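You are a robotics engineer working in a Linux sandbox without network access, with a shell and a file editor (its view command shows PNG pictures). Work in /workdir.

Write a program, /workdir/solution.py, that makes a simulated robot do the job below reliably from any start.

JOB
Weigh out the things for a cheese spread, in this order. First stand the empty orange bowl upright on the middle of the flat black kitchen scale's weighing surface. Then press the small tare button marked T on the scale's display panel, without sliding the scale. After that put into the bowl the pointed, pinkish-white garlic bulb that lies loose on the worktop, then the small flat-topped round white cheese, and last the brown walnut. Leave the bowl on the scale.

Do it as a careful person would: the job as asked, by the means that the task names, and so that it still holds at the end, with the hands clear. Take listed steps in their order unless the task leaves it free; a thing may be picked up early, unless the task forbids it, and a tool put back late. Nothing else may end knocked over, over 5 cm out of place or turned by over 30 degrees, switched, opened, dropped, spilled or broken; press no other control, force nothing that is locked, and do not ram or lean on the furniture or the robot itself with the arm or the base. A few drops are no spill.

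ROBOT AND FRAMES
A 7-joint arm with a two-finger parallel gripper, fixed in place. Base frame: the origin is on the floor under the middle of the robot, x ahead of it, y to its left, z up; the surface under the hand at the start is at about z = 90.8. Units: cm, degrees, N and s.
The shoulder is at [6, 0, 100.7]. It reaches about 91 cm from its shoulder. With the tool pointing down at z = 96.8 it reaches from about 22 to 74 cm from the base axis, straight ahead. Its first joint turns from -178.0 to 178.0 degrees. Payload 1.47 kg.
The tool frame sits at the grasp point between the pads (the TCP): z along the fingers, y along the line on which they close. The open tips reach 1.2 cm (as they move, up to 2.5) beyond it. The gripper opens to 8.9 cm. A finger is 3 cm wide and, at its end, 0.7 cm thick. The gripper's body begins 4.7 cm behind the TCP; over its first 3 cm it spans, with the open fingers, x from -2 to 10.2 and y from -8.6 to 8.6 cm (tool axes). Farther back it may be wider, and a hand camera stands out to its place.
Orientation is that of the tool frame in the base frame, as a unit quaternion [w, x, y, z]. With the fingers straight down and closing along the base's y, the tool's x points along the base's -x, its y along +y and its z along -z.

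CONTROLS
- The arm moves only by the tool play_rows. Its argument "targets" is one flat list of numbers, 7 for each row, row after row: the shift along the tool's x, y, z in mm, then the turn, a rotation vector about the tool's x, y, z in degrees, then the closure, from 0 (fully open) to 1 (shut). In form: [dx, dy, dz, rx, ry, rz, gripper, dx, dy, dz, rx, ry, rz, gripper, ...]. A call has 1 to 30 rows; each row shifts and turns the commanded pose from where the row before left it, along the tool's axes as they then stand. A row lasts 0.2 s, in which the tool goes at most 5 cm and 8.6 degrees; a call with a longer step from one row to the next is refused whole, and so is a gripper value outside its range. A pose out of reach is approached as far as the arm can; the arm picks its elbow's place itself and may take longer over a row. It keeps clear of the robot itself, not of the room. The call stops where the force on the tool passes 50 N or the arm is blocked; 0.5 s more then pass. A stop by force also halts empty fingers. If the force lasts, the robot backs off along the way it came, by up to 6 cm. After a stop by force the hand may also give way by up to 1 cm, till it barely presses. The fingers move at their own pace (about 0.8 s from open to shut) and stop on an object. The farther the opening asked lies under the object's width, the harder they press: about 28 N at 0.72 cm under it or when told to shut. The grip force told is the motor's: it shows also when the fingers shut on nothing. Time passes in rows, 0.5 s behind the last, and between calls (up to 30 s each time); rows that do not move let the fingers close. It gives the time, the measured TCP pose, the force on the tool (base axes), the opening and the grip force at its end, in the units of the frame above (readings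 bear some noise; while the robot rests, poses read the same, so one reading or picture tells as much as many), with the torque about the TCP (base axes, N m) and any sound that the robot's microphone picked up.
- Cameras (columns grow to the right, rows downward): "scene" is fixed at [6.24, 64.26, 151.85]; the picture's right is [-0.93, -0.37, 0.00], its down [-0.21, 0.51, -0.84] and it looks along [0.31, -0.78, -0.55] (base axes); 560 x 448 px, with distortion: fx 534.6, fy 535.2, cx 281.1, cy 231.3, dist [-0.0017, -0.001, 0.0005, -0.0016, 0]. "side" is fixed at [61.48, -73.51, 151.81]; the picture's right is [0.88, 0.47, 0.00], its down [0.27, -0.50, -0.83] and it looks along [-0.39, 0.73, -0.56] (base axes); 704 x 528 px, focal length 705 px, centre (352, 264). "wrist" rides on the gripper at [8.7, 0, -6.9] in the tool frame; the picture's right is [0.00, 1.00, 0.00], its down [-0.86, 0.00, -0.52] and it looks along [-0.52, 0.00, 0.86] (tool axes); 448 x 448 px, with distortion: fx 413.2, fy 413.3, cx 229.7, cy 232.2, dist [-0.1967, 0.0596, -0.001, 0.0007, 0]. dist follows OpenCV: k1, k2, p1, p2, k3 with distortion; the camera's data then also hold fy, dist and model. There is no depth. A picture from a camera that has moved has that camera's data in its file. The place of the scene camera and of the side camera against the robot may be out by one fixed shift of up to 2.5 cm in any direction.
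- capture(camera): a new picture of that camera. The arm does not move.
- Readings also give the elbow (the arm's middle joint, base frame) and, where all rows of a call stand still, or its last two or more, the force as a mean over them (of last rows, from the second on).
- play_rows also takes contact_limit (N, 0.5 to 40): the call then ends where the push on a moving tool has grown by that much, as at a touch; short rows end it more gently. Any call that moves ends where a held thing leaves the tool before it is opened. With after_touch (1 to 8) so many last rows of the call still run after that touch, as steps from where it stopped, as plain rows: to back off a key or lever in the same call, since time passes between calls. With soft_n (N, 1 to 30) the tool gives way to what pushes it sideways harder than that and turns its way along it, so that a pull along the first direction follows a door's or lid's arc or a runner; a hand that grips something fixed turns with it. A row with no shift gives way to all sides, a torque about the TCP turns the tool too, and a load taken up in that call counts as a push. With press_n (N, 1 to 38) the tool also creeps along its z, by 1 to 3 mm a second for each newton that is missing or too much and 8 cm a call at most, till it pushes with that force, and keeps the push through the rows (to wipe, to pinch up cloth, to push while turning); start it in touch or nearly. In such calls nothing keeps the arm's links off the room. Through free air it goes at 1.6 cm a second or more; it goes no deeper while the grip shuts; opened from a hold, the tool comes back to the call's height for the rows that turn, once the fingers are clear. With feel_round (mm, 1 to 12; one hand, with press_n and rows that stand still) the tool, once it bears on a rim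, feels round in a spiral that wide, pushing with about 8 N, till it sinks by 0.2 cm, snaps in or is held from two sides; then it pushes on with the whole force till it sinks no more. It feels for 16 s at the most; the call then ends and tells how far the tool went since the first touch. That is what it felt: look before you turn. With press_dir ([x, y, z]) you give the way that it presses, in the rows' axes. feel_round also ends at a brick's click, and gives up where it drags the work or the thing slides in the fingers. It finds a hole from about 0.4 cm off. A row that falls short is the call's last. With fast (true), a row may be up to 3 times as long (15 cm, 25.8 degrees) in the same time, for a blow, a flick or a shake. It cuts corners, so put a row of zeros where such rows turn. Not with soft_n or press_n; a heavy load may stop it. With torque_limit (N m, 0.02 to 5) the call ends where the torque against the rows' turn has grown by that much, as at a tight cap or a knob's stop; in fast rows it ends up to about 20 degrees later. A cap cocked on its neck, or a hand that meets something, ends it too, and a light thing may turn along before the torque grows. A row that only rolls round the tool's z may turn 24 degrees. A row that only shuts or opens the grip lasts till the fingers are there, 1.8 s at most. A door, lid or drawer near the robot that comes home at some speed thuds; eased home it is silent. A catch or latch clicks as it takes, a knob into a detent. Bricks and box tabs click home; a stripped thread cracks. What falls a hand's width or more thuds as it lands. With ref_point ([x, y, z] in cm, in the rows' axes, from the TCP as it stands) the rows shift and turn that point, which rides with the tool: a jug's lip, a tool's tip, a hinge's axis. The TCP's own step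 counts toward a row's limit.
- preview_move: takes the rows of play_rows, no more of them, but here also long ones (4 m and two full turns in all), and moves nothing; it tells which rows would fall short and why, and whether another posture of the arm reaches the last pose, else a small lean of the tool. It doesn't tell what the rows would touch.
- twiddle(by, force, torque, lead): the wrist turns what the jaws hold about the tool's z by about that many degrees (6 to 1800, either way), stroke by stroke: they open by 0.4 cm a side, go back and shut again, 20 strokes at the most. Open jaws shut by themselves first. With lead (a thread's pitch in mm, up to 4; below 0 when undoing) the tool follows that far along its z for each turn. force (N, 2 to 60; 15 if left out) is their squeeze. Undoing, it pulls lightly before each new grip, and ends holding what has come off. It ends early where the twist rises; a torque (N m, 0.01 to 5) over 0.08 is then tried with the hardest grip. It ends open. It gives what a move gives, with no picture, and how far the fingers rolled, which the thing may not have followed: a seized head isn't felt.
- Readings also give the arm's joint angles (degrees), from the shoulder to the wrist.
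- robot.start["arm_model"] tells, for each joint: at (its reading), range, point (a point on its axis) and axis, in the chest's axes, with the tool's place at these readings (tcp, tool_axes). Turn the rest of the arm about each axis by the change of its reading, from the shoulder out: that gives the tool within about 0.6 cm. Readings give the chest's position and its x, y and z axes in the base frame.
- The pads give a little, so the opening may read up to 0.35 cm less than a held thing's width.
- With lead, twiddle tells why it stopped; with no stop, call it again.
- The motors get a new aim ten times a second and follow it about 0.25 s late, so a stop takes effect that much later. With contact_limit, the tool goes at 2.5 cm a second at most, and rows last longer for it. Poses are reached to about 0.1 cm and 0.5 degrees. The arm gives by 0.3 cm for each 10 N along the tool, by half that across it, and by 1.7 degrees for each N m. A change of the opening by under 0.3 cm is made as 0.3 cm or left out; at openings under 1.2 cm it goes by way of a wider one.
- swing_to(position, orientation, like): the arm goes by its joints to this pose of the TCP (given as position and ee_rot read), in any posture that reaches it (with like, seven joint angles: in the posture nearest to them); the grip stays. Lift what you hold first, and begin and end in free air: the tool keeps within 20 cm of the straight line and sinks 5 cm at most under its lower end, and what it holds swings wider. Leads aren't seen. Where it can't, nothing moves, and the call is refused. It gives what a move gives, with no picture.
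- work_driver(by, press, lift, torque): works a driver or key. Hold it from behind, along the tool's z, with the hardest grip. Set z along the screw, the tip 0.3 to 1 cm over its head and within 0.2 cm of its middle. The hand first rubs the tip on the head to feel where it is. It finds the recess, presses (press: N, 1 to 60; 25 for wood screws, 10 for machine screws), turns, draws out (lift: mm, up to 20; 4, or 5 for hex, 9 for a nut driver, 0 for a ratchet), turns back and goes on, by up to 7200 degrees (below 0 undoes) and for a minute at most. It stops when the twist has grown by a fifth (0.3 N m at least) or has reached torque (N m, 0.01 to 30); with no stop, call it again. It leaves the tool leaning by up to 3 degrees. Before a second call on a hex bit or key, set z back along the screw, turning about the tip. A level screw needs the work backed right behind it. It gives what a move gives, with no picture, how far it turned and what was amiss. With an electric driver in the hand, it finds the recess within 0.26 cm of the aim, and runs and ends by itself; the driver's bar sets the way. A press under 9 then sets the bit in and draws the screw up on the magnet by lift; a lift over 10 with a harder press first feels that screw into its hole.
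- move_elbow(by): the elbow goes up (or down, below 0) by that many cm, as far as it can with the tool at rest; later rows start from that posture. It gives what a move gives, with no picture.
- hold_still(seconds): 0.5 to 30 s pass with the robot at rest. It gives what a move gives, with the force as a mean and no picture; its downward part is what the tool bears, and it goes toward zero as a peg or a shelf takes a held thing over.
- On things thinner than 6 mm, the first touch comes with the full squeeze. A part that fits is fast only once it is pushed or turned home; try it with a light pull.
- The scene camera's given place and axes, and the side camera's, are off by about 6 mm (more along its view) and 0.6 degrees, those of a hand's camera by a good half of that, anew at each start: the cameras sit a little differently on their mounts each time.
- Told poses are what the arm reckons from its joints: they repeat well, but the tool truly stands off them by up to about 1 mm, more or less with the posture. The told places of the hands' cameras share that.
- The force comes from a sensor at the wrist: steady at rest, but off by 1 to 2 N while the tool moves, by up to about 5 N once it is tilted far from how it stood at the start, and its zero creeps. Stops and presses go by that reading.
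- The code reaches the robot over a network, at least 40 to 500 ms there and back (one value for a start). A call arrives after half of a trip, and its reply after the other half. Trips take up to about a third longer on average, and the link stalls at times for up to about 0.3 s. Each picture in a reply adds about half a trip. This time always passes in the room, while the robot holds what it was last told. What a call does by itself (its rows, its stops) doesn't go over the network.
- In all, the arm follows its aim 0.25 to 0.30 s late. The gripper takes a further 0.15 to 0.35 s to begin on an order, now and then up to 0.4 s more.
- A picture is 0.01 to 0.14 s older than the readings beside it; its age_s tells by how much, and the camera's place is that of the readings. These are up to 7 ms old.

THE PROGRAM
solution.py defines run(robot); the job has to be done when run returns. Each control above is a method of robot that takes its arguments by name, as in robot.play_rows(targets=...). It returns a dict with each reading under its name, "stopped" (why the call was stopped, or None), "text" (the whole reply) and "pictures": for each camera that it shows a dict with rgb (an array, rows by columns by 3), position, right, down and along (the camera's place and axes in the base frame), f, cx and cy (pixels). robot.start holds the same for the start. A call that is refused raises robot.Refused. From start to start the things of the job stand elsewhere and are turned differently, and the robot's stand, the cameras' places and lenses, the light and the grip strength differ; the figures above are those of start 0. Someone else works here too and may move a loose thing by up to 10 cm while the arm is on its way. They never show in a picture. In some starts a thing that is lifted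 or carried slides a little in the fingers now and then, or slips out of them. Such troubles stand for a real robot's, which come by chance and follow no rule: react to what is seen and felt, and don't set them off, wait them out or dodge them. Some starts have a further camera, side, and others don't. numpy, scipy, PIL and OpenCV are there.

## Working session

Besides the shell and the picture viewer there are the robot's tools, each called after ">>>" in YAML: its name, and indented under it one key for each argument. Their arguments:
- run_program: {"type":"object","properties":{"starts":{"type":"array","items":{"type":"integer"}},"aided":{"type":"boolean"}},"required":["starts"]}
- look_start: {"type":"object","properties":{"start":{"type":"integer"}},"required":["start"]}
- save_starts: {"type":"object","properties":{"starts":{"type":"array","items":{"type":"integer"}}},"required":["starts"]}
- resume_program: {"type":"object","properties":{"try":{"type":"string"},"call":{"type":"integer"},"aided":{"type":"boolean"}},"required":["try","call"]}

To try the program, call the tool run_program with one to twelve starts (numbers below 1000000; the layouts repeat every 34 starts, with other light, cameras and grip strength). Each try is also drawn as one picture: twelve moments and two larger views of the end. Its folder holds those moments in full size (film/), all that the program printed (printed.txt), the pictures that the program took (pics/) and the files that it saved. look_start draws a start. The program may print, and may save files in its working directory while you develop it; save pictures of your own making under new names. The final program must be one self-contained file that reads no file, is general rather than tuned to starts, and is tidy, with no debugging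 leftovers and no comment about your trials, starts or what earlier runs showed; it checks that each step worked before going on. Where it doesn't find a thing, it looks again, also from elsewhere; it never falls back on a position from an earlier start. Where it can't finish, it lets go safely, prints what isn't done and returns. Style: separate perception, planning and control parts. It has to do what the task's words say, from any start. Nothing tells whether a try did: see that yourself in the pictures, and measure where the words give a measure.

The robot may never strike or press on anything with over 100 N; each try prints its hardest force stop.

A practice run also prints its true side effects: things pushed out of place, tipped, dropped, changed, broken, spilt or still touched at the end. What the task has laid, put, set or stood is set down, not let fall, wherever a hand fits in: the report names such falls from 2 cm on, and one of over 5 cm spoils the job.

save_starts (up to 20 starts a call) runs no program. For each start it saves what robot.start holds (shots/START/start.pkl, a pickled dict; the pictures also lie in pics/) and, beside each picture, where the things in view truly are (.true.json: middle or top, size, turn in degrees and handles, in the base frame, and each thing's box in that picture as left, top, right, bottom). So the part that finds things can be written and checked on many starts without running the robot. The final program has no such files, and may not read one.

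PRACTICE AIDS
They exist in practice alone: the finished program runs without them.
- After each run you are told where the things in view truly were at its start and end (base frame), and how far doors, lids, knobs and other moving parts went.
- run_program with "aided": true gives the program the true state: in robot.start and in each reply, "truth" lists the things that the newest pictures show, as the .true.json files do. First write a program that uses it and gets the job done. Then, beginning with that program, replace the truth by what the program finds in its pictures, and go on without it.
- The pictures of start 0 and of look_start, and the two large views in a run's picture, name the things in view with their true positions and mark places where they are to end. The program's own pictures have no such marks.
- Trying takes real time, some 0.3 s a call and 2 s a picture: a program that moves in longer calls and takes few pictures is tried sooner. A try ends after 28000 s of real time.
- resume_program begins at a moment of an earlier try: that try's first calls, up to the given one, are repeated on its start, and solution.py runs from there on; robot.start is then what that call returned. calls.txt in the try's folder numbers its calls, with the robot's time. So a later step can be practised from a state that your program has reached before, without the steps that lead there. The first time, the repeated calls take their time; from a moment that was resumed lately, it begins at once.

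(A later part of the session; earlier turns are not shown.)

View /workdir/runs/043_start215/film.png

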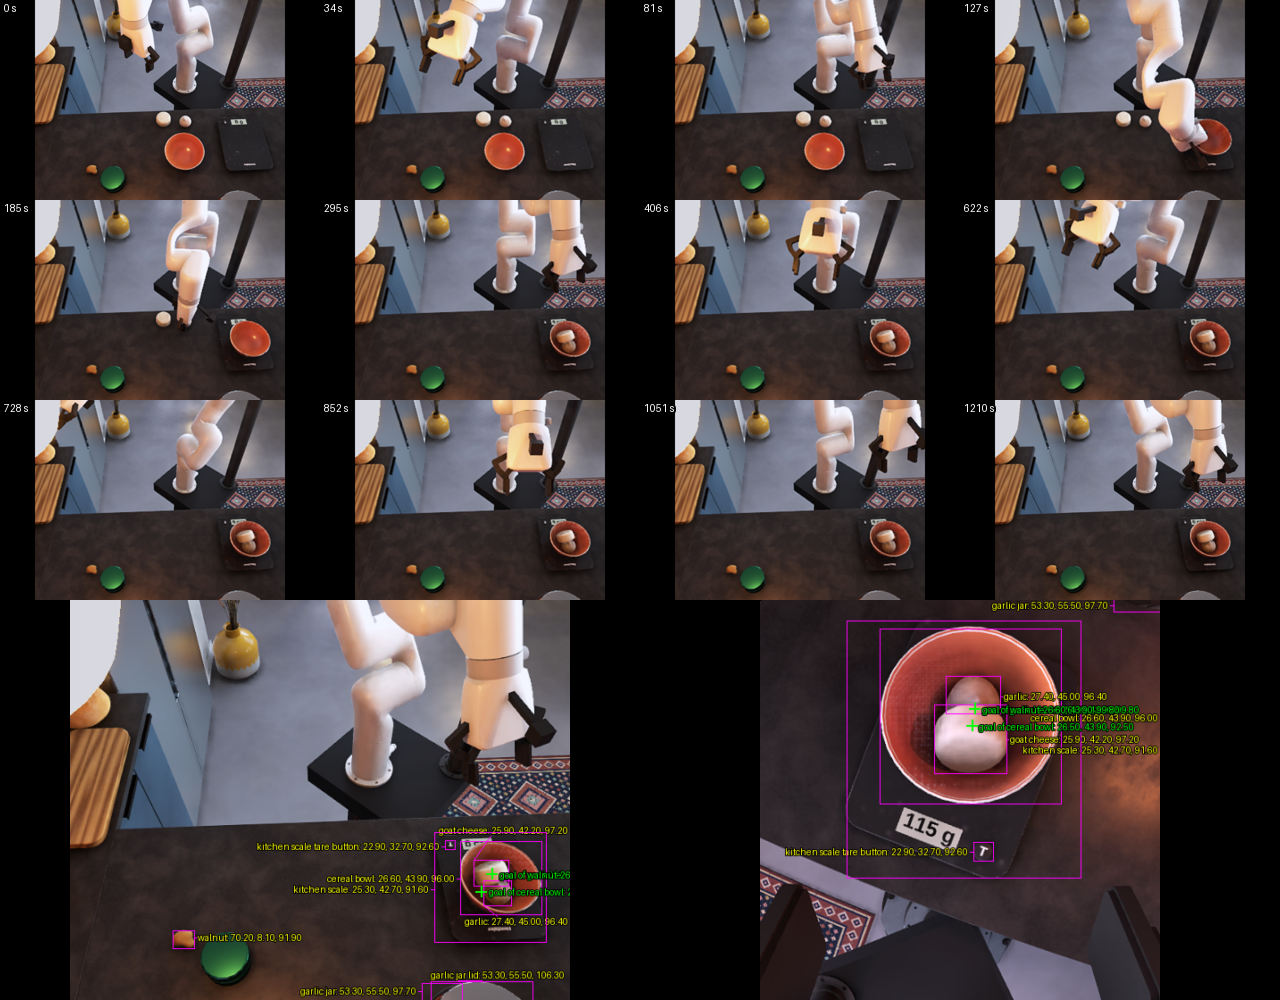

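```bash
cd /workdir && sed -n 1,520p solution.py
```

```text
"""Weigh out garlic, cheese and a walnut into a bowl on a kitchen scale.

The file has four parts: perception (pictures to places), planning (places to
hand poses and paths), control (poses to robot calls) and the job, which runs
the steps in order and checks each one.  Units are cm, degrees, N and s.
"""
from dataclasses import dataclass, field, replace
from functools import partial
from itertools import islice, product

import cv2
import numpy as np
from scipy import ndimage
from scipy.optimize import least_squares
from scipy.spatial import cKDTree
from scipy.spatial.transform import Rotation, Slerp

# =============================================================================
# The robot and the things
# =============================================================================

UP = np.array([0.0, 0.0, 1.0])
UPRIGHT = np.eye(3)
SHOULDER = np.array([6.0, 0.0, 100.7])
WRIST_BEHIND, WRIST_ASIDE = 24.7, 7.6       # the wrist joint against the TCP
ARM_REACH = 63.5                            # shoulder to wrist, short of stretched
FULL_OPENING = 8.9
CAMERA_AT = np.array([8.7, 0.0, -6.9])      # in the tool frame
CAMERA_AIM = np.array([-0.42, 0.0, 0.907])  # a line of sight that clears the fingertips
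ROUGH_WORKTOP = 91.0                        # only until the height has been measured

# The scale's frame: origin in the middle of the weighing surface, x to the right, y away from the display.
SCALE_HEIGHT = 1.8
SCALE_CORNERS = np.array([[-8.5, -12.8], [8.5, 9.2]])
DISPLAY_SIZE = np.array([6.05, 2.45])
DISPLAY_AT = np.array([0.0, -10.35, 0.0])
BUTTON_AT = np.array([5.45, -10.35, 0.3])
BRAND_AT = np.array([0.0, 7.35, 0.0])

BOWL_HEIGHT = 7.0
BOWL_STRIPE = (6.72, 6.75)                  # radius and height of the white stripe on the rim
BOWL_PINCHES = ((6.05, 5.0, 28.0), (6.55, 6.8, 19.0))     # radius, height and lean of the TCP: deep, shallow
BOWL_INSIDE = np.array([[0.0, 1.3], [2.2, 1.3], [3.6, 2.1], [4.6, 3.1], [5.2, 4.1],
                        [5.65, 5.1], [6.0, 6.1], [6.3, 7.0]])      # radius, height


@dataclass(frozen=True)
class Kind:
    """What is known beforehand about a small thing on the worktop."""
    name: str
    colour: str
    length: tuple               # range of the longest extent of its outline
    radius: float
    height: float
    middle: float               # height of its middle over its base
    roundness: float = 1.0      # of its side view: 1 for an ellipse, near 0 for a box
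    least_width: float = 0.0
    squeeze: float = 0.0        # how far under its width the opening is set
    tip_height: float = 0.0     # height of the fingertips over its base in a grip
    overhang: float = 0.0       # how far off the middle of the pads it is held, to get it close to the bowl's wall


GARLIC = Kind("garlic", "white", (4.0, 5.45), 2.35, 4.8, 2.0, 0.9, 3.4, 0.40, 0.8)
CHEESE = Kind("cheese", "white", (5.55, 7.2), 3.05, 3.0, 1.5, 0.3, 2.5, 0.20, 0.7)
WALNUT = Kind("walnut", "brown", (2.6, 4.5), 1.7, 3.0, 1.4, 1.0, 2.1, 0.40, 0.5, 0.55)
TIN = Kind("tin", "green", (6.5, 10.5), 4.2, 4.7, 2.3)
KINDS = (GARLIC, CHEESE, WALNUT, TIN)


class Trouble(Exception):
    """An attempt at a step did not work."""


def heading(degrees):
    """The level unit vector with this bearing."""
    return np.array([np.cos(np.radians(degrees)), np.sin(np.radians(degrees)), 0.0])


def circle(middle, radius, step=15):
    """Points on a level circle, this many degrees apart."""
    return middle + radius * np.array([heading(angle) for angle in range(0, 360, step)])


def bearing(vector):
    return float(np.degrees(np.arctan2(vector[1], vector[0])))


def azimuth(point):
    """The bearing of a point from the shoulder."""
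    return bearing(point - SHOULDER)


def wrap(degrees):
    return (degrees + 180.0) % 360.0 - 180.0


def level_distance(a, b):
    return np.linalg.norm((a - b)[..., :2], axis=-1)


def turn(rotation_vector):
    """The rotation matrix of a rotation vector in degrees."""
    return Rotation.from_rotvec(rotation_vector, degrees=True).as_matrix()


def fingertip_depth(opening):
    """How far the fingertips stand beyond the TCP; the fingers swing on links."""
    return float(np.sqrt(5.47 ** 2 - (opening / 2 - 0.85) ** 2) - 2.95)


@dataclass(frozen=True)
class Pose:
    """A frame in the base frame: its origin, and its axes as columns."""
    at: np.ndarray
    axes: np.ndarray

    def place(self, local):
        return self.at + np.asarray(local, float) @ self.axes.T

    def local(self, points):
        return (np.asarray(points, float) - self.at) @ self.axes

    def shifted(self, shift):
        return Pose(self.at + shift, self.axes)

    def backed(self, distance):
        """The pose drawn back along its own z."""
        return self.shifted(-distance * self.axes[:, 2])

    def angle_to(self, other):
        return float(np.degrees(Rotation.from_matrix(self.axes.T @ other.axes).magnitude()))


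def no_points():
    return np.zeros((0, 3))


@dataclass
class Scene:
    """What has been found out about the worktop."""
    worktop: float = ROUGH_WORKTOP
    scale: Pose = None
    bowl: np.ndarray = None                                     # the middle of its base
    contents: np.ndarray = field(default_factory=no_points)     # points on what it holds, against its base
    places: dict = field(default_factory=dict)                  # kind: the middle of that thing
    standing: np.ndarray = field(default_factory=no_points)     # points on everything else

    def over_scale(self, point):
        local = self.scale.local(point)[:2]
        return bool(np.all(local > SCALE_CORNERS[0]) and np.all(local < SCALE_CORNERS[1]))

    def base_under(self, point):
        return self.worktop + SCALE_HEIGHT * self.over_scale(point)


# =============================================================================
# Perception
# =============================================================================

class View:
    """A picture of the wrist camera with its projection and what the hand hides in it."""

    def __init__(self, picture, tool, opening, mount=np.zeros(6), held=None):
        self.rgb = np.ascontiguousarray(picture["rgb"][..., :3])
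        self.lens = np.array([[picture["f"], 0, picture["cx"]],
                              [0, picture.get("fy", picture["f"]), picture["cy"]], [0, 0, 1.0]])
        self.distortion = np.array(picture.get("dist", np.zeros(5)), float)
        u, _, vt = np.linalg.svd(np.array([picture[key] for key in ("right", "down", "along")], float).T)
        self.told = Pose(np.array(picture["position"], float), u @ vt)
        self.remount(mount)
        self.visible = self._visible(tool, opening, held)
        self.blob_cache = {}

    def remount(self, mount):
        """Correct the camera's told place by a shift and a turn in its own axes."""
        self.camera = Pose(self.told.place(mount[:3]), self.told.axes @ turn(mount[3:]))

    def project(self, points):
        local = self.camera.local(points)
        x, y = (np.clip(local[..., i] / np.maximum(local[..., 2], 0.1), -1.2, 1.2) for i in (0, 1))
        k1, k2, p1, p2, k3 = self.distortion
        r2 = x * x + y * y
        gain = 1 + r2 * (k1 + r2 * (k2 + r2 * k3))
        bent = np.stack([x * gain + 2 * p1 * x * y + p2 * (r2 + 2 * x * x),
                         y * gain + p1 * (r2 + 2 * y * y) + 2 * p2 * x * y], -1)
        return bent * np.diag(self.lens)[:2] + self.lens[:2, 2]

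    def rays(self, pixels):
        pixels = np.asarray(pixels, float)
        flat = cv2.undistortPointsIter(pixels.reshape(-1, 1, 2), self.lens, self.distortion, None, None,
                                       (cv2.TERM_CRITERIA_COUNT, 15, 0)).reshape(-1, 2)
        rays = np.c_[flat, np.ones(len(flat))] @ self.camera.axes.T
        return (rays / np.linalg.norm(rays, axis=1, keepdims=True)).reshape(pixels.shape[:-1] + (3,))

    def on_level(self, pixels, z):
        """Where the lines of sight of these pixels meet the level plane at height z."""
        rays = self.rays(pixels)
        return self.camera.at + rays * ((z - self.camera.at[2]) / np.minimum(rays[..., 2:], -0.05))

    def sample(self, image, points):
        pixels = self.project(points)
        return ndimage.map_coordinates(image, [pixels[..., 1], pixels[..., 0]], order=1, output=np.float32)

    def sees(self, points):
        return self.sample(self.visible, points) > 0.99

    def channel(self, colour):
        """An image in which things of this colour are bright and the worktop is dark."""
        red, green, blue = cv2.split(cv2.GaussianBlur(self.rgb.astype(np.float32), (0, 0), 0.8))
        if colour == "white":
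            return np.minimum(np.minimum(red, green), blue)
        if colour == "green":
            return np.maximum(3 * (green - red), 0)
        if colour == "orange":
            return np.maximum(red - blue, 0)
        return red

    def _visible(self, tool, opening, held):
        visible = np.zeros(self.rgb.shape[:2], np.uint8)
        visible[2:-2, 2:-2] = 1
        sections = ((fingertip_depth(opening) + 0.2, 1.0), (0.0, 1.7), (-2.5, 3.4))
        hidden = [[(x, side * (opening / 2 + y), z)
                   for z, thickness in sections for x in (-1.8, 1.8) for y in (-0.3, thickness)]
                  for side in (-1, 1)]
        for part in hidden if held is None else hidden + [held]:
            cv2.fillConvexPoly(visible, cv2.convexHull(self.project(tool.place(part)).astype(np.int32)), 0)
        return visible


def opened(mask, size):
    """A mask without its parts that are narrower than this many cells."""
    disc = cv2.getStructuringElement(cv2.MORPH_ELLIPSE, (size, size))
    return cv2.morphologyEx(mask.astype(np.uint8), cv2.MORPH_OPEN, disc)


# ---- Compact patches of one colour --------------------------------------------

@dataclass(frozen=True)
class Blob:
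    view: View
    pixel: np.ndarray       # its middle
    outline: np.ndarray     # its convex outline across the line of sight, at unit distance
    across: np.ndarray      # the two axes of that outline in the base frame
    rgb: np.ndarray
    sharpness: float

    def at(self, z):
        return self.view.on_level(self.pixel, z)

    def widths(self, middle):
        """Its extents along 36 directions, if its middle lies at this point."""
        angles = np.radians(np.arange(0, 180, 5))
        spans = np.ptp(self.outline @ np.array([np.cos(angles), np.sin(angles)]), axis=0)
        return spans * np.linalg.norm(middle - self.view.camera.at)

    def width_along(self, direction, middle):
        inplane = self.across @ direction
        span = np.ptp(self.outline @ (inplane / np.linalg.norm(inplane)))
        return float(span * np.linalg.norm(middle - self.view.camera.at))

    def hue_saturation(self):
        hue, saturation, _ = cv2.cvtColor(self.rgb.astype(np.float32)[None, None], cv2.COLOR_RGB2HSV)[0, 0]
        return wrap(float(hue)), float(saturation)


def make_blob(view, contour, sharpness):
    hull = cv2.convexHull(contour)
    rays = view.rays(hull[:, 0])
    sight = rays.mean(0) / np.linalg.norm(rays.mean(0))
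    right = np.cross(view.camera.axes[:, 1], sight)
    right /= np.linalg.norm(right)
    across = np.array([right, np.cross(sight, right)])
    outline = (rays / (rays @ sight)[:, None]) @ across.T
    moments = cv2.moments((1000 * outline).astype(np.float32))
    middle = np.array([moments["m10"], moments["m01"]]) / moments["m00"] / 1000
    inside = cv2.fillPoly(np.zeros(view.visible.shape, np.uint8), [contour], 1) > 0
    return Blob(view, view.project(view.camera.at + 30 * (sight + middle @ across)), outline - middle, across,
                np.median(view.rgb[inside], axis=0), sharpness)


def find_blobs(view, colour):
    """Wholly visible, nearly convex patches that stand out in a colour, each cut where its edge is sharpest."""
    if colour in view.blob_cache:
        return view.blob_cache[colour]
    image = view.channel(colour)
    shade = np.log(image + 25)
    edges = np.hypot(cv2.Sobel(shade, cv2.CV_32F, 1, 0), cv2.Sobel(shade, cv2.CV_32F, 0, 1)) / 8
    found = []
    for threshold in np.geomspace(30, 230, 26):
        mask = cv2.morphologyEx((image > threshold).astype(np.uint8), cv2.MORPH_CLOSE, np.ones((3, 3)))
        mask = opened(ndimage.binary_fill_holes(mask) if colour == "orange" else mask, 7)
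        contours, links = cv2.findContours(mask, cv2.RETR_CCOMP, cv2.CHAIN_APPROX_NONE)
        for contour, link in zip(contours, links[0] if contours else ()):
            area = cv2.contourArea(contour)
            columns, rows = contour[:, 0].T
            if link[3] >= 0 or area < 150 or not view.visible[rows, columns].all():
                continue
            sharpness = float(np.mean(np.percentile(edges[rows, columns], (10, 30, 50))))
            if area > 0.86 * cv2.contourArea(cv2.convexHull(contour)) and sharpness > 0.025:
                found.append((sharpness, area, contour[:, 0].mean(0), contour))
    kept = []
    for sharpness, area, middle, contour in sorted(found, key=lambda entry: -entry[0]):
        if all(np.linalg.norm(middle - other[2]) > 0.4 * np.sqrt(max(area, other[1]))
               or max(area, other[1]) > 3 * min(area, other[1]) for other in kept):
            kept.append((sharpness, area, middle, contour))
    view.blob_cache[colour] = [make_blob(view, contour, sharpness) for sharpness, _, _, contour in kept]
    return view.blob_cache[colour]


def has_colour(blob, colour):
    hue, saturation = blob.hue_saturation()
    if colour == "white":
        return saturation < 0.5 and blob.rgb.max() > 90 and (saturation < 0.15 or -45 < hue < 100)
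    if colour == "brown":
        return 8 < hue < 50 and 0.38 < saturation < 0.86 and blob.rgb.max() > 55
    if colour == "green":
        return 85 < hue < 175 and saturation > 0.25
    return -5 < hue < 40 and saturation > 0.6


def surround_share(blob, middle, radius):
    """The brightness round a blob as a share of its own."""
    return float(np.median(blob.view.sample(blob.view.rgb.max(2), circle(middle, radius + 0.9))) / blob.rgb.max())


# ---- The small things ---------------------------------------------------------

def sightings(view, kind, worktop):
    """The blobs of a view that look like this kind of thing lying on the dark worktop."""
    found = []
    for blob in find_blobs(view, kind.colour):
        middle = blob.at(worktop + kind.middle)
        widths = blob.widths(middle)
        if (has_colour(blob, kind.colour) and kind.length[0] < widths.max() < kind.length[1]
                and widths.min() > (0.78 if kind is GARLIC else 0.48) * widths.max() and blob.sharpness > 0.06
                and surround_share(blob, middle, widths.max() / 2) < 0.8):
            found.append(blob)
    return found


def triangulate(blobs, expected_z, weight=0.05):
    """The point nearest to the blobs' lines of sight, drawn lightly to a height, and its worst miss."""
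    rays = [blob.view.rays(blob.pixel) for blob in blobs]
    normals = [np.eye(3) - np.outer(ray, ray) for ray in rays]
    rows = np.vstack(normals + [weight * UP])
    values = np.concatenate([normal @ blob.view.camera.at for normal, blob in zip(normals, blobs)]
                            + [[weight * expected_z]])
    point = np.linalg.lstsq(rows, values, rcond=None)[0]
    misses = (rows @ point - values)[:-1].reshape(-1, 3)
    return point, float(np.linalg.norm(misses, axis=1).max())


def rank_places(views, kind, worktop):
    """Places where this kind of thing seems to lie, those on which the most views agree first."""
    z = worktop + kind.middle
    loose = [(blob, blob.at(z)) for view in views for blob in sightings(view, kind, worktop)]
    ranked = []
    while loose:
        seed = max(loose, key=lambda one: sum(level_distance(one[1], other[1]) < 1.5 for other in loose))[1]
        group = [one for one in loose if level_distance(one[1], seed) < 1.5]
        loose = [one for one in loose if level_distance(one[1], seed) >= 1.5]
        place = np.median([at for _, at in group], axis=0)
        in_view = max(sum(view.sees(circle(place, kind.radius + 0.5, 45)).all() for view in views), len(group))
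        agreement = len(group) / (in_view + 1)
        if agreement > 0.2:
            ranked.append((agreement * np.mean([blob.sharpness for blob, _ in group]), place))
    return [place for _, place in sorted(ranked, key=lambda entry: -entry[0])]


def still_lies_at(view, kind, place):
    """Whether, all round, it is brighter just inside a thing's expected outline than on the worktop beside it."""
    image = view.channel("brown")
    inner, outer = (view.sample(image, circle(place, kind.radius + offset)) + 5 for offset in (-0.7, 1.5))
    return np.percentile(inner, 10) > 1.25 * np.percentile(outer, 35)


def lies_loose(scene, place):
    """Whether a thing seen at this place lies free, and not in the bowl or in a tall vessel."""
    tall = scene.standing[scene.standing[:, 2] > scene.worktop + 10]
    around = tall[level_distance(tall, place) < 9] - place
    sides = {int(bearing(offset) // 45) for offset in around}
    return len(sides) < 5 and (scene.bowl is None or level_distance(place, scene.bowl) > 5.0)


# ---- The bowl -----------------------------------------------------------------

ACROSS_STRIPE = (-0.6, 0.0, 0.6)        # the stripe counts only where all of this is in view


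def rim_pixels(view, bowl, reach):
    """Pixels of the white stripe, sought this far either side of the rim of a bowl with this frame."""
    image = view.channel("white")
    radii = BOWL_STRIPE[0] + np.arange(-reach - 0.7, reach + 0.7, 0.05)
    pixels = []
    for outward in circle(0.0, 1.0, 5) @ bowl.axes.T:
        line = bowl.place(BOWL_STRIPE[1] * UP) + np.outer(radii, outward)
        profile = view.sample(image, line)
        ridge = profile[14:-14] - np.maximum(profile[:-28], profile[28:])
        weights = np.maximum(ridge - 0.4 * ridge.max(), 0)
        if ridge.max() > 15:
            point = weights @ line[14:-14] / weights.sum()
            if view.sees(point + np.outer(ACROSS_STRIPE, outward)).all():
                pixels.append(view.project(point))
    return np.array(pixels)


def rim_misses(view, pixels, bowl):
    """How far outside the stripe of a bowl with this frame the lines of sight of these pixels pass."""
    eye, rays = bowl.local(view.camera.at), view.rays(pixels) @ bowl.axes
    return level_distance(eye + rays * (BOWL_STRIPE[1] - eye[2]) / rays[:, 2:], 0.0) - BOWL_STRIPE[0]


def fit_bowl(view, guess, axes=UPRIGHT, free_height=False):
    """The foot point of the bowl near a guess, from the stripe on its rim; None if it is not there."""
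    def misfit(foot):
        return np.r_[rim_misses(view, pixels, Pose(foot, axes)), (foot[2] - guess[2]) * (0.01 if free_height else 30.0)]

    foot = guess
    for reach in (1.6, 0.9, 0.6):
        pixels = rim_pixels(view, Pose(foot, axes), reach)
        if len(pixels) < 26:
            return None
        foot = least_squares(misfit, foot, loss="cauchy", f_scale=0.15).x
    return foot if np.sum(np.abs(misfit(foot)) < 0.2) > max(26, 0.7 * len(pixels)) else None


def bowl_may_stand_at(view, foot):
    """False if a good part of the rim of a bowl with this foot point should be in view, and is not there."""
    band = np.array([circle(foot + BOWL_STRIPE[1] * UP, BOWL_STRIPE[0] + offset, 5) for offset in ACROSS_STRIPE])
    return len(rim_pixels(view, Pose(foot, UPRIGHT), 0.5)) >= 0.6 * (view.sees(band).all(0).sum() - 6)


def bowl_blobs(view, worktop):
    """The blobs of a view that have the bowl's colour and size."""
    return [blob for blob in find_blobs(view, "orange")
            if has_colour(blob, "orange") and 12.0 < blob.widths(blob.at(worktop + 6.3)).max() < 16.5]


def find_bowl(view, worktop):
    """The foot point of the upright bowl, on the worktop or on the scale; None if it is not wholly seen."""
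    for blob, base in product(bowl_blobs(view, worktop), (worktop, worktop + SCALE_HEIGHT)):
        foot = fit_bowl(view, blob.at(base + 6.5) - 6.5 * UP, free_height=True)
        if foot is not None and -2.0 < foot[2] - worktop < 4.0:
            return foot
    return None


def find_leaning_bowl(views, worktop):
    """The frame of a bowl that leans on something, from its rim in several views; None if they do not agree."""
    def frame(x):
        return Pose(x[:3], turn([*x[3:], 0.0])).backed(BOWL_STRIPE[1])

    def misfit(x):
        return np.concatenate([rim_misses(view, pixels, frame(x)) for view, pixels in rims])

    blobs = [blob for view in views for blob in bowl_blobs(view, worktop)]
    if not blobs:
        return None
    x = np.r_[np.median([blob.at(worktop + BOWL_HEIGHT) for blob in blobs], axis=0), 0.0, 0.0]
    for reach in (2.5, 2.0, 1.6, 0.9, 0.6):
        rims = [(view, rim_pixels(view, frame(x), reach)) for view in views]
        rims = [(view, pixels) for view, pixels in rims if len(pixels) >= 26]
        if len(rims) < 2:
            return None
        x = least_squares(misfit, x, loss="cauchy", f_scale=reach / 4).x
    return frame(x) if np.mean(np.abs(misfit(x)) < 0.25) > 0.7 and np.hypot(*x[3:]) < 50 else None


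def flat_patch(view, image, frame, size, step):
    """An image resampled on a rectangle of a frame's x-y plane, with the points of its cells."""
    x, y = np.meshgrid(*(np.arange(-side / 2, side / 2 + step / 2, step) for side in size))
    points = frame.place(np.stack([x, y, np.zeros_like(x)], -1))
    return view.sample(image, points), points


def bowl_inside(view, bowl, height):
    """The bowl's inside on a level grid at a height over its foot: the colours, the points, and what is in view."""
    frame = Pose(bowl + height * UP, UPRIGHT)
    layers = [flat_patch(view, view.rgb[..., i], frame, (16, 16), 0.1) for i in range(3)]
    points = layers[0][1]
    at_rim = view.on_level(view.project(points), bowl[2] + BOWL_STRIPE[1]) - bowl
    inside = view.sees(points) & (np.hypot(at_rim[..., 0], at_rim[..., 1]) < BOWL_STRIPE[0] - 0.9)
    return cv2.GaussianBlur(np.stack([layer[0] for layer in layers], -1), (0, 0), 1.0), points, inside


def pale_contents(view, bowl, middle=4.0, radius=2.3):
    """Points, against the bowl's base, on the pale things in it, taken as rounded bodies centred at a height."""
    colours, points, inside = bowl_inside(view, bowl, middle)
    paleness = (colours[..., 2] + 5) / (colours[..., 0] + 5)
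    mask = ndimage.binary_fill_holes(inside & (paleness > np.percentile(paleness[inside], 20) + 0.22))
    mask = opened(mask, 17) > 0
    inward = np.minimum(0.1 * ndimage.distance_transform_edt(mask)[mask], radius)
    return points[mask] - bowl + np.outer(np.sqrt(radius ** 2 - (radius - inward) ** 2), UP)


def changed_area(before, bowl_before, after, bowl_after):
    """The area of the bowl's inside whose colour differs between two like views, in square cm."""
    first, _, seen = bowl_inside(before, bowl_before, 5.0)
    second, _, seen_again = bowl_inside(after, bowl_after, 5.0)
    inside = seen & seen_again
    change = np.log((second + 15) / (first + 15))
    change = np.linalg.norm(change - np.median(change[inside], axis=0), axis=-1)
    return 0.01 * opened(inside & (change > 0.25), 9).sum()


# ---- The scale ----------------------------------------------------------------

MARKS = {"display": (DISPLAY_AT, (7.2, 3.3)),                   # place on the scale, window to search
         "button": (BUTTON_AT + [0.0, 0.14, 0.0], (2.0, 2.0)),
         "brand": (BRAND_AT, (6.6, 2.6))}


def scale_frame(x, y, z, yaw):
    return Pose(np.array([x, y, z]), turn(yaw * UP))


def find_mark(view, scale, name):
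    """The pixel of the middle of a bright mark that should lie near its place on the scale, or None."""
    place, window = MARKS[name]
    patch, points = flat_patch(view, view.channel("white"), Pose(scale.place(place), scale.axes), window, 0.05)
```

```bash
cd /workdir && cat dev/parts/f_job.py
```

```text
# =============================================================================
# The job
# =============================================================================

class Job:
    ATTEMPTS = 9
    CENTRED = 0.7           # how near the middle of the scale the bowl has to be stood
    SHIFTED = 1.5           # how far off it may get later before it is stood there anew

    def __init__(self, robot):
        self.arm = Arm(robot)
        self.scene = Scene()
        self.mount = np.zeros(6)
        self.held = None            # the kind or "bowl", and its grip
        self.candidates = {}        # kind: further places where the last survey may have shown it
        self.missed = {}            # kind or "bowl": where a look from close by last failed to show it
        self.blocked = False        # whether the map left no way to a goal, and so has to be made anew
        self.surveys = 0
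        self.presses = 0
        self.last_look = None       # the view of the bowl, and its place, when the last step was found done

    # ---- Getting about --------------------------------------------------------

    def view(self):
        return View(self.arm.picture(), self.arm.pose, self.arm.width, self.mount, self.held and self.held[1].points)

    def hand_and_load(self):
        return np.vstack([hand_points(self.arm.width), self.held[1].points if self.held else no_points()])

    def try_travel(self, goal, then=()):
        """Go to a pose over everything, if a route leads there and the poses that come next are in reach."""
        paths = routes(Terrain(self.scene), self.arm.pose, goal, self.hand_and_load(), self.held and self.held[0])
        for path in islice(paths, 3):
            if self.arm.can_follow(path + list(then)):
                self.arm.follow(path, 2.5 if self.held else 4.0)
                self.check_hold()
                return True
        return False

    def travel_to_first(self, options, poses_of):
        """Go to the first pose of the first option that can be reached, and return that option."""
        for option in options[:12]:
            goal, *then = poses_of(option)
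            if self.try_travel(goal, then):
                return option
        self.blocked = True
        raise Trouble("no way to get there was found")

    def lift(self, height):
        self.arm.follow([self.arm.pose.shifted(height * UP)], 1.0)
        self.check_hold()

    def check_hold(self):
        if self.held and not self.arm.gripping:
            raise Trouble("it slipped from the fingers")

    def go_high(self, direction):
        """Take the hand high over the worktop, with the arm in its plain posture."""
        self.try_travel(ring_pose(azimuth(self.arm.pose.at), 42, 22, 36))
        if self.arm.pose.at[2] > self.scene.worktop + 30:
            self.arm.swing(ring_pose(direction, 42, 22, 36))

    # ---- Looking --------------------------------------------------------------

    def views_of(self, target, distance, tilt=None):
        """Pictures of a place from one side after another."""
        for pose in look_poses(Terrain(self.scene), target, distance, tilt):
            if self.try_travel(pose):
                if self.arm.opening < FULL_OPENING:
                    self.arm.set_opening(FULL_OPENING)
                yield self.view()

    def sweep(self):
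        """Pictures of the whole worktop, from other places each time: the near ones and the far ones."""
        if self.surveys:
            self.go_high(azimuth(self.arm.pose.at))
        offset = (0, -5, 6, -11)[self.surveys % 4]
        self.surveys += 1
        return [[self.view() for pose in ring if self.arm.swing(pose)] for ring in survey_rings(offset)]

    def survey(self):
        """Find the scale, measure the worktop's height and the camera's mounting on it, and map the rest."""
        near, far = self.sweep()
        z = ROUGH_WORKTOP + SCALE_HEIGHT
        found = [(view, find_scale(view, z)) for view in near + far]
        found = [(view, scale) for view, scale in found if scale]
        if not found:
            raise Trouble("the scale was not seen")
        scale = found[0][1]
        target = scale.place(BUTTON_AT / 3)
        self.scene = Scene(standing=standing_points(far, ROUGH_WORKTOP))
        self.go_high(azimuth(target))
        for view in islice(self.views_of(target, 32), 4):
            found.append((view, find_scale(view, z)))
        marks = [mark for view, seen in found if seen for mark in find_marks(view, seen)]
        self.mount, scale, misfit = calibrate(marks, scale)
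        if len(marks) < 7 or misfit > 1.5:
            raise Trouble("the views of the scale do not agree")
        for view in near + far:
            view.remount(self.mount)
        self.scene = Scene(scale.at[2] - SCALE_HEIGHT, scale)
        self.map_worktop(near, far, KINDS)

    def map_worktop(self, near, far, kinds):
        """Take what stands on the worktop from a survey's pictures, and the places of these kinds."""
        self.scene.standing = standing_points(far, self.scene.worktop)
        self.note_places(near + far, kinds)
        self.scene.standing = fixed_points(self.scene)
        self.blocked = False

    def note_places(self, views, kinds):
        """Take the places of the loose things from a survey's pictures."""
        bowls = [foot for foot in (find_bowl(view, self.scene.worktop) for view in views) if foot is not None]
        if bowls:
            self.scene.bowl = np.median(bowls, axis=0)
        for kind in kinds:
            self.candidates[kind] = [place for place in rank_places(views, kind, self.scene.worktop)
                                     if lies_loose(self.scene, place)]
            self.next_candidate(kind)

    def next_candidate(self, kind):
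        self.scene.places.pop(kind, None)
        if self.candidates[kind]:
            self.scene.places[kind] = self.candidates[kind].pop(0)

    def look_at_scale(self):
        """Find the scale anew, and the bowl if it is in the picture; return the picture and the bowl seen in it."""
        scene = self.scene
        for view in self.views_of(scene.scale.place([1.0, -4.0, 2.0]), 33, 28):
            scale = find_scale(view, scene.scale.at[2])
            if scale:
                scene.scale = scale
                return view, self.see_bowl(view)
        for view in sum(self.sweep(), []):
            scene.scale = find_scale(view, scene.scale.at[2]) or scene.scale
        raise Trouble("the scale is not where it was")

    def see_bowl(self, view):
        """Note and return the place of the upright bowl, if this view shows it."""
        foot = find_bowl(view, self.scene.worktop)
        if foot is None or abs(foot[2] - self.scene.base_under(foot)) > 1.0:
            return None
        foot = fit_bowl(view, np.r_[foot[:2], self.scene.base_under(foot)])
        if foot is not None:
            self.scene.bowl = foot
        return foot

    def locate_bowl(self):
        """The bowl's frame, whether it stands upright or leans on something."""
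        scene = self.scene
        for _ in range(2):
            views = []
            for view in () if scene.bowl is None else self.views_of(scene.bowl + 4 * UP, 34):
                if self.see_bowl(view) is not None:
                    return Pose(scene.bowl, UPRIGHT)
                views.append(view)
            bowl = find_leaning_bowl(views, scene.worktop)
            if bowl:
                scene.bowl = bowl.at
                return bowl
            self.note_places(sum(self.sweep(), []), ())
        raise Trouble("the bowl was not found with its opening up")

    def nearest_sighting(self, view, kind, place):
        """The blob of this kind that is nearest to a place, not farther than a thing may have been moved."""
        z = self.scene.base_under(place) + kind.middle
        blobs = [blob for blob in sightings(view, kind, z - kind.middle)
                 if level_distance(blob.at(z), place) < 14 and lies_loose(self.scene, blob.at(z))]
        return min(blobs, key=lambda blob: level_distance(blob.at(z), place), default=None)

    def confirm(self, kind):
        """Look at a thing from above until two views agree on its place; return the steeper one's blob."""
        scene, blobs = self.scene, []
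        for view in self.views_of(scene.places[kind], 30):
            blob = self.nearest_sighting(view, kind, scene.places[kind])
            if blob:
                z = scene.base_under(blob.at(scene.worktop + kind.middle)) + kind.middle
                for other in blobs:
                    middle, miss = triangulate([other, blob], z)
                    if miss < 0.5 and -1.2 < middle[2] - z < 2.0:
                        scene.places[kind] = np.r_[middle[:2], z]
                        return min((other, blob), key=lambda one: one.view.rays(one.pixel)[2])
                blobs.insert(0, blob)
        return None

    def locate(self, kind):
        for sweeps_left in (2, 1, 0):
            while kind in self.scene.places:
                blob = self.confirm(kind)
                if blob:
                    return blob
                self.next_candidate(kind)
            if sweeps_left:
                self.note_places(sum(self.sweep(), []), (kind,))
        raise Trouble("it was not found on the worktop")

    def expect(self, thing, place, seen):
        """Break off if a look from close by misses a thing, unless it has been found there again since a like miss."""
        if not seen and (thing not in self.missed or level_distance(self.missed[thing], place) > 0.5):
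            self.missed[thing] = place
            raise Trouble(f"the {getattr(thing, 'name', thing)} does not seem to be where it was")

    # ---- Taking and letting go ------------------------------------------------

    def reach_in(self, grip):
        if self.arm.feel_toward(grip.pose, 0.3, 3.0, expected=0.5) > 0.6:
            raise Trouble("the fingers met something on the way in")

    def take_bowl(self, bowl):
        """Pinch the bowl's wall and lift it; return the width of the pinch."""
        scene, arm = self.scene, self.arm
        grips = rim_grips(Terrain(scene, ("bowl",)), bowl)
        grip = self.travel_to_first(grips, lambda grip: (grip.hover.backed(6.0), grip.pose))
        arm.set_opening(grip.opening)
        for back in (6.0, 0.0):
            arm.follow([grip.hover.backed(back)], 2.0)
            foot = fit_bowl(self.view(), scene.bowl, bowl.axes)
            self.expect("bowl", scene.bowl, foot is not None)
            if foot is not None:
                grip, scene.bowl = grip.shifted(foot - scene.bowl), foot
        arm.follow([grip.hover], 1.0)
        self.reach_in(grip)
        arm.set_opening(1.8)
        arm.set_opening(0.0)
        if not arm.gripping or arm.width > 1.4:
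            arm.set_opening(grip.opening)
            raise Trouble("the rim is not between the fingers")
        self.held, scene.bowl, pinched = ("bowl", grip), None, arm.width
        self.lift(2.5)
        return pinched

    def take(self, kind):
        """Grip a small thing gently and lift it."""
        scene, arm = self.scene, self.arm
        blob = self.locate(kind)
        without = (kind, "scale") if scene.over_scale(scene.places[kind]) else (kind,)
        grips = thing_grips(Terrain(scene, without), kind, scene.places[kind], blob)
        grip = self.travel_to_first(grips, lambda grip: (grip.hover.shifted(4 * UP), grip.pose))
        arm.raise_elbow()
        self.expect(kind, scene.places[kind], still_lies_at(self.view(), kind, scene.places[kind]))
        arm.follow([grip.hover], 1.5)
        arm.set_opening(grip.opening)
        self.expect(kind, scene.places[kind], still_lies_at(self.view(), kind, scene.places[kind]))
        self.reach_in(grip)
        if not arm.close_gently(grip.width + 0.5, max(kind.least_width, grip.width - 1.5), kind.squeeze):
            arm.set_opening(grip.opening)
            raise Trouble("the fingers closed on nothing")
        self.held = kind, grip
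        del scene.places[kind]
        self.lift(2.5)

    def set_down(self, pose, beyond, force):
        """Lower the held thing to a pose, or a little beyond, until it is borne; tell how far above that it ended."""
        if self.arm.feel_toward(pose.shifted(1.2 * UP), 0.3, force + 1.0) < 0.4:
            self.arm.feel_toward(pose.shifted(-beyond * UP), 0.08, force, expected=beyond + 0.8)
        self.check_hold()
        return self.arm.pose.at[2] - pose.at[2]

    def let_go(self):
        """Open the fingers just enough, and draw them back."""
        (thing, grip), self.held = self.held, None
        if thing == "bowl":
            self.arm.set_opening(grip.opening)
            self.arm.follow([self.arm.pose.backed(RIM_CLEAR)], 1.0)
        else:
            self.arm.set_opening(self.arm.width + RELEASE)
            self.arm.follow([self.arm.pose.shifted(1.2 * UP)], 0.3)
            self.arm.set_opening(self.arm.opening + 0.6)
            self.lift(5.0)

    def note_release(self):
        """Expect the held thing to be found below the hand."""
        thing, grip = self.held
        below = self.arm.pose.place(grip.middle)
        below[2] = self.scene.base_under(below)
        if thing == "bowl":
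            self.scene.bowl = below
        else:
            self.scene.places[thing] = below + thing.middle * UP

    def recover(self):
        """Put back whatever is still held, and get the hand clear."""
        self.arm.settle()
        if self.held and self.arm.gripping:
            try:
                taken = self.held[1].pose
                self.try_travel(taken.shifted(3 * UP))
                self.set_down(self.arm.pose.shifted((taken.at[2] - self.arm.pose.at[2]) * UP), 1.0, 2.0)
            except Trouble as trouble:
                print(f"Trying to put it back: {trouble}.")
        if self.held:
            self.note_release()
            self.let_go()
        elif self.arm.pose.at[2] < self.scene.worktop + 15:
            self.arm.set_opening(max(self.arm.opening, self.arm.width + 1.0))
            self.lift(6.0)

    # ---- The steps, and their checks ------------------------------------------

    def stand_bowl(self):
        bowl = self.locate_bowl()
        pinched = self.take_bowl(bowl)
        scene, arm, grip = self.scene, self.arm, self.held[1]
        settings = bowl_settings(Terrain(scene), bowl, grip, scene.scale.at)
        setting = self.travel_to_first(settings, lambda pose: (pose.shifted(2.6 * UP), pose))
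        sliding = arm.width < 0.65 * pinched        # the wall thins toward the rim; if so, lose no time
        if not sliding and not any(self.sees_mark(setting, name) for name in ("brand", "display")):
            raise Trouble("the scale is not where it was")
        self.travel_to_first([setting], lambda pose: (pose.shifted(2.6 * UP),))
        self.set_down(setting, 1.0, 2.0)
        self.note_release()
        self.let_go()

    def sees_mark(self, setting, name):
        """Whether, with the bowl in the hand, a mark of the scale is found at its place."""
        scale = self.scene.scale
        pose = mark_pose(setting, scale, name, np.sign(self.held[1].middle[1]))
        if Terrain(self.scene).rise(pose.place(self.hand_and_load()), 2.4) > 0 or not self.try_travel(pose):
            return False
        view = self.view()
        pixel = find_mark(view, scale, name)
        expected = scale.place(MARKS[name][0])
        return pixel is not None and level_distance(view.on_level(pixel, expected[2]), expected) < 0.7

    def is_centred(self, within):
        _, foot = self.look_at_scale()
        return foot is not None and level_distance(foot, self.scene.scale.at) < within

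    def keep_centred(self):
        """Stand the bowl anew if it was last seen off the middle of the scale."""
        if self.scene.bowl is None or level_distance(self.scene.bowl, self.scene.scale.at) > self.SHIFTED:
            self.stand_bowl()
            self.note_contents(*self.look_at_scale())

    def note_contents(self, view, foot):
        if foot is None:
            raise Trouble("the bowl was not seen on the scale")
        self.last_look = view, foot
        self.scene.contents = pale_contents(view, foot)

    def press_tare(self):
        self.keep_centred()
        force = min(8.0 * 1.7 ** self.presses, 35.0)
        self.arm.set_opening(0.0)
        presses = button_presses(Terrain(self.scene, ("scale",)), self.scene.scale)
        press = self.travel_to_first(presses, lambda pose: (pose.shifted(3 * UP), pose))
        self.arm.feel_toward(press.shifted(0.8 * UP), 0.3, 3.0)
        self.presses += 1
        if self.arm.feel_toward(press.shifted(-1.0 * UP), 0.08, 3.0, expected=1.4) < 0.15:
            raise Trouble("the fingertips did not meet the button")
        self.arm.press(-UP, force)
        self.lift(4.0)

    def is_tared(self):
        view, foot = self.look_at_scale()
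        self.note_contents(view, foot)
        return self.presses > 0 and self.scene.over_scale(foot) and display_shows_zero(view, self.scene.scale)

    def add(self, kind):
        self.keep_centred()
        self.take(kind)
        scene, arm, grip = self.scene, self.arm, self.held[1]
        places = bowl_places(Terrain(scene), scene.bowl, kind, grip, arm.width + RELEASE)

        def over_bowl(pose):
            lowest = pose.place(grip.points)[:, 2].min()
            return pose.shifted((scene.bowl[2] + BOWL_HEIGHT + LOW_HEADROOM - lowest) * UP)

        pose = self.travel_to_first(places, lambda pose: (over_bowl(pose), pose))
        self.expect("bowl", scene.bowl, bowl_may_stand_at(self.view(), scene.bowl))
        above = self.set_down(pose, 1.5, 1.2)
        if above > 3.0:
            raise Trouble("something is in the way over the bowl")
        if above < -0.3:        # the fingers may be against the wall: give them room to open
            self.lift(0.3)
        self.note_release()
        self.let_go()

    def is_in_bowl(self, kind):
        view, foot = self.look_at_scale()
        if foot is None or changed_area(*self.last_look, view, foot) < kind.radius ** 2:
            return False
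        self.note_contents(view, foot)
        released = self.scene.places.pop(kind, foot) - foot
        if kind is CHEESE:      # it leans on the garlic, with its edge raised
            self.scene.contents[level_distance(self.scene.contents, released) < 4.0, 2] += 1.6
        return True

    # ---- Running them ---------------------------------------------------------

    def attempt(self, action, what):
        """Run an action; after a trouble, tell of it and get the hand free.  Return what the action gave."""
        try:
            return action()
        except Exception as trouble:        # whatever it is, the hand must not stay as it is
            print(f"Trying to {what}: {trouble}.")
        try:
            self.recover()
        except Exception as trouble:
            print(f"Trying to get clear: {trouble}.")
        return None

    def achieve(self, what, action, check):
        for _ in range(self.ATTEMPTS):
            if self.blocked:
                self.attempt(lambda: self.map_worktop(*self.sweep(), (TIN,)), "map the worktop")
            self.attempt(action, what)
            if self.attempt(check, what):
                return True
        return False

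    def run(self):
        steps = [("find the scale", self.survey, lambda: self.scene.scale is not None),
                 ("stand the bowl on the middle of the scale", self.stand_bowl, partial(self.is_centred, self.CENTRED)),
                 ("press the tare button", self.press_tare, self.is_tared),
                 *((f"put the {kind.name} into the bowl", partial(self.add, kind), partial(self.is_in_bowl, kind))
                   for kind in (GARLIC, CHEESE, WALNUT)),
                 ("leave the bowl on the scale", self.keep_centred, partial(self.is_centred, self.SHIFTED))]
        for number, step in enumerate(steps):
            if not self.achieve(*step):
                print("Not done: " + "; ".join(what for what, _, _ in steps[number:]) + ".")
                return
        print("Done: the bowl stands on the tared scale with the garlic, the cheese and the walnut in it.")


def run(robot):
    Job(robot).run()
```

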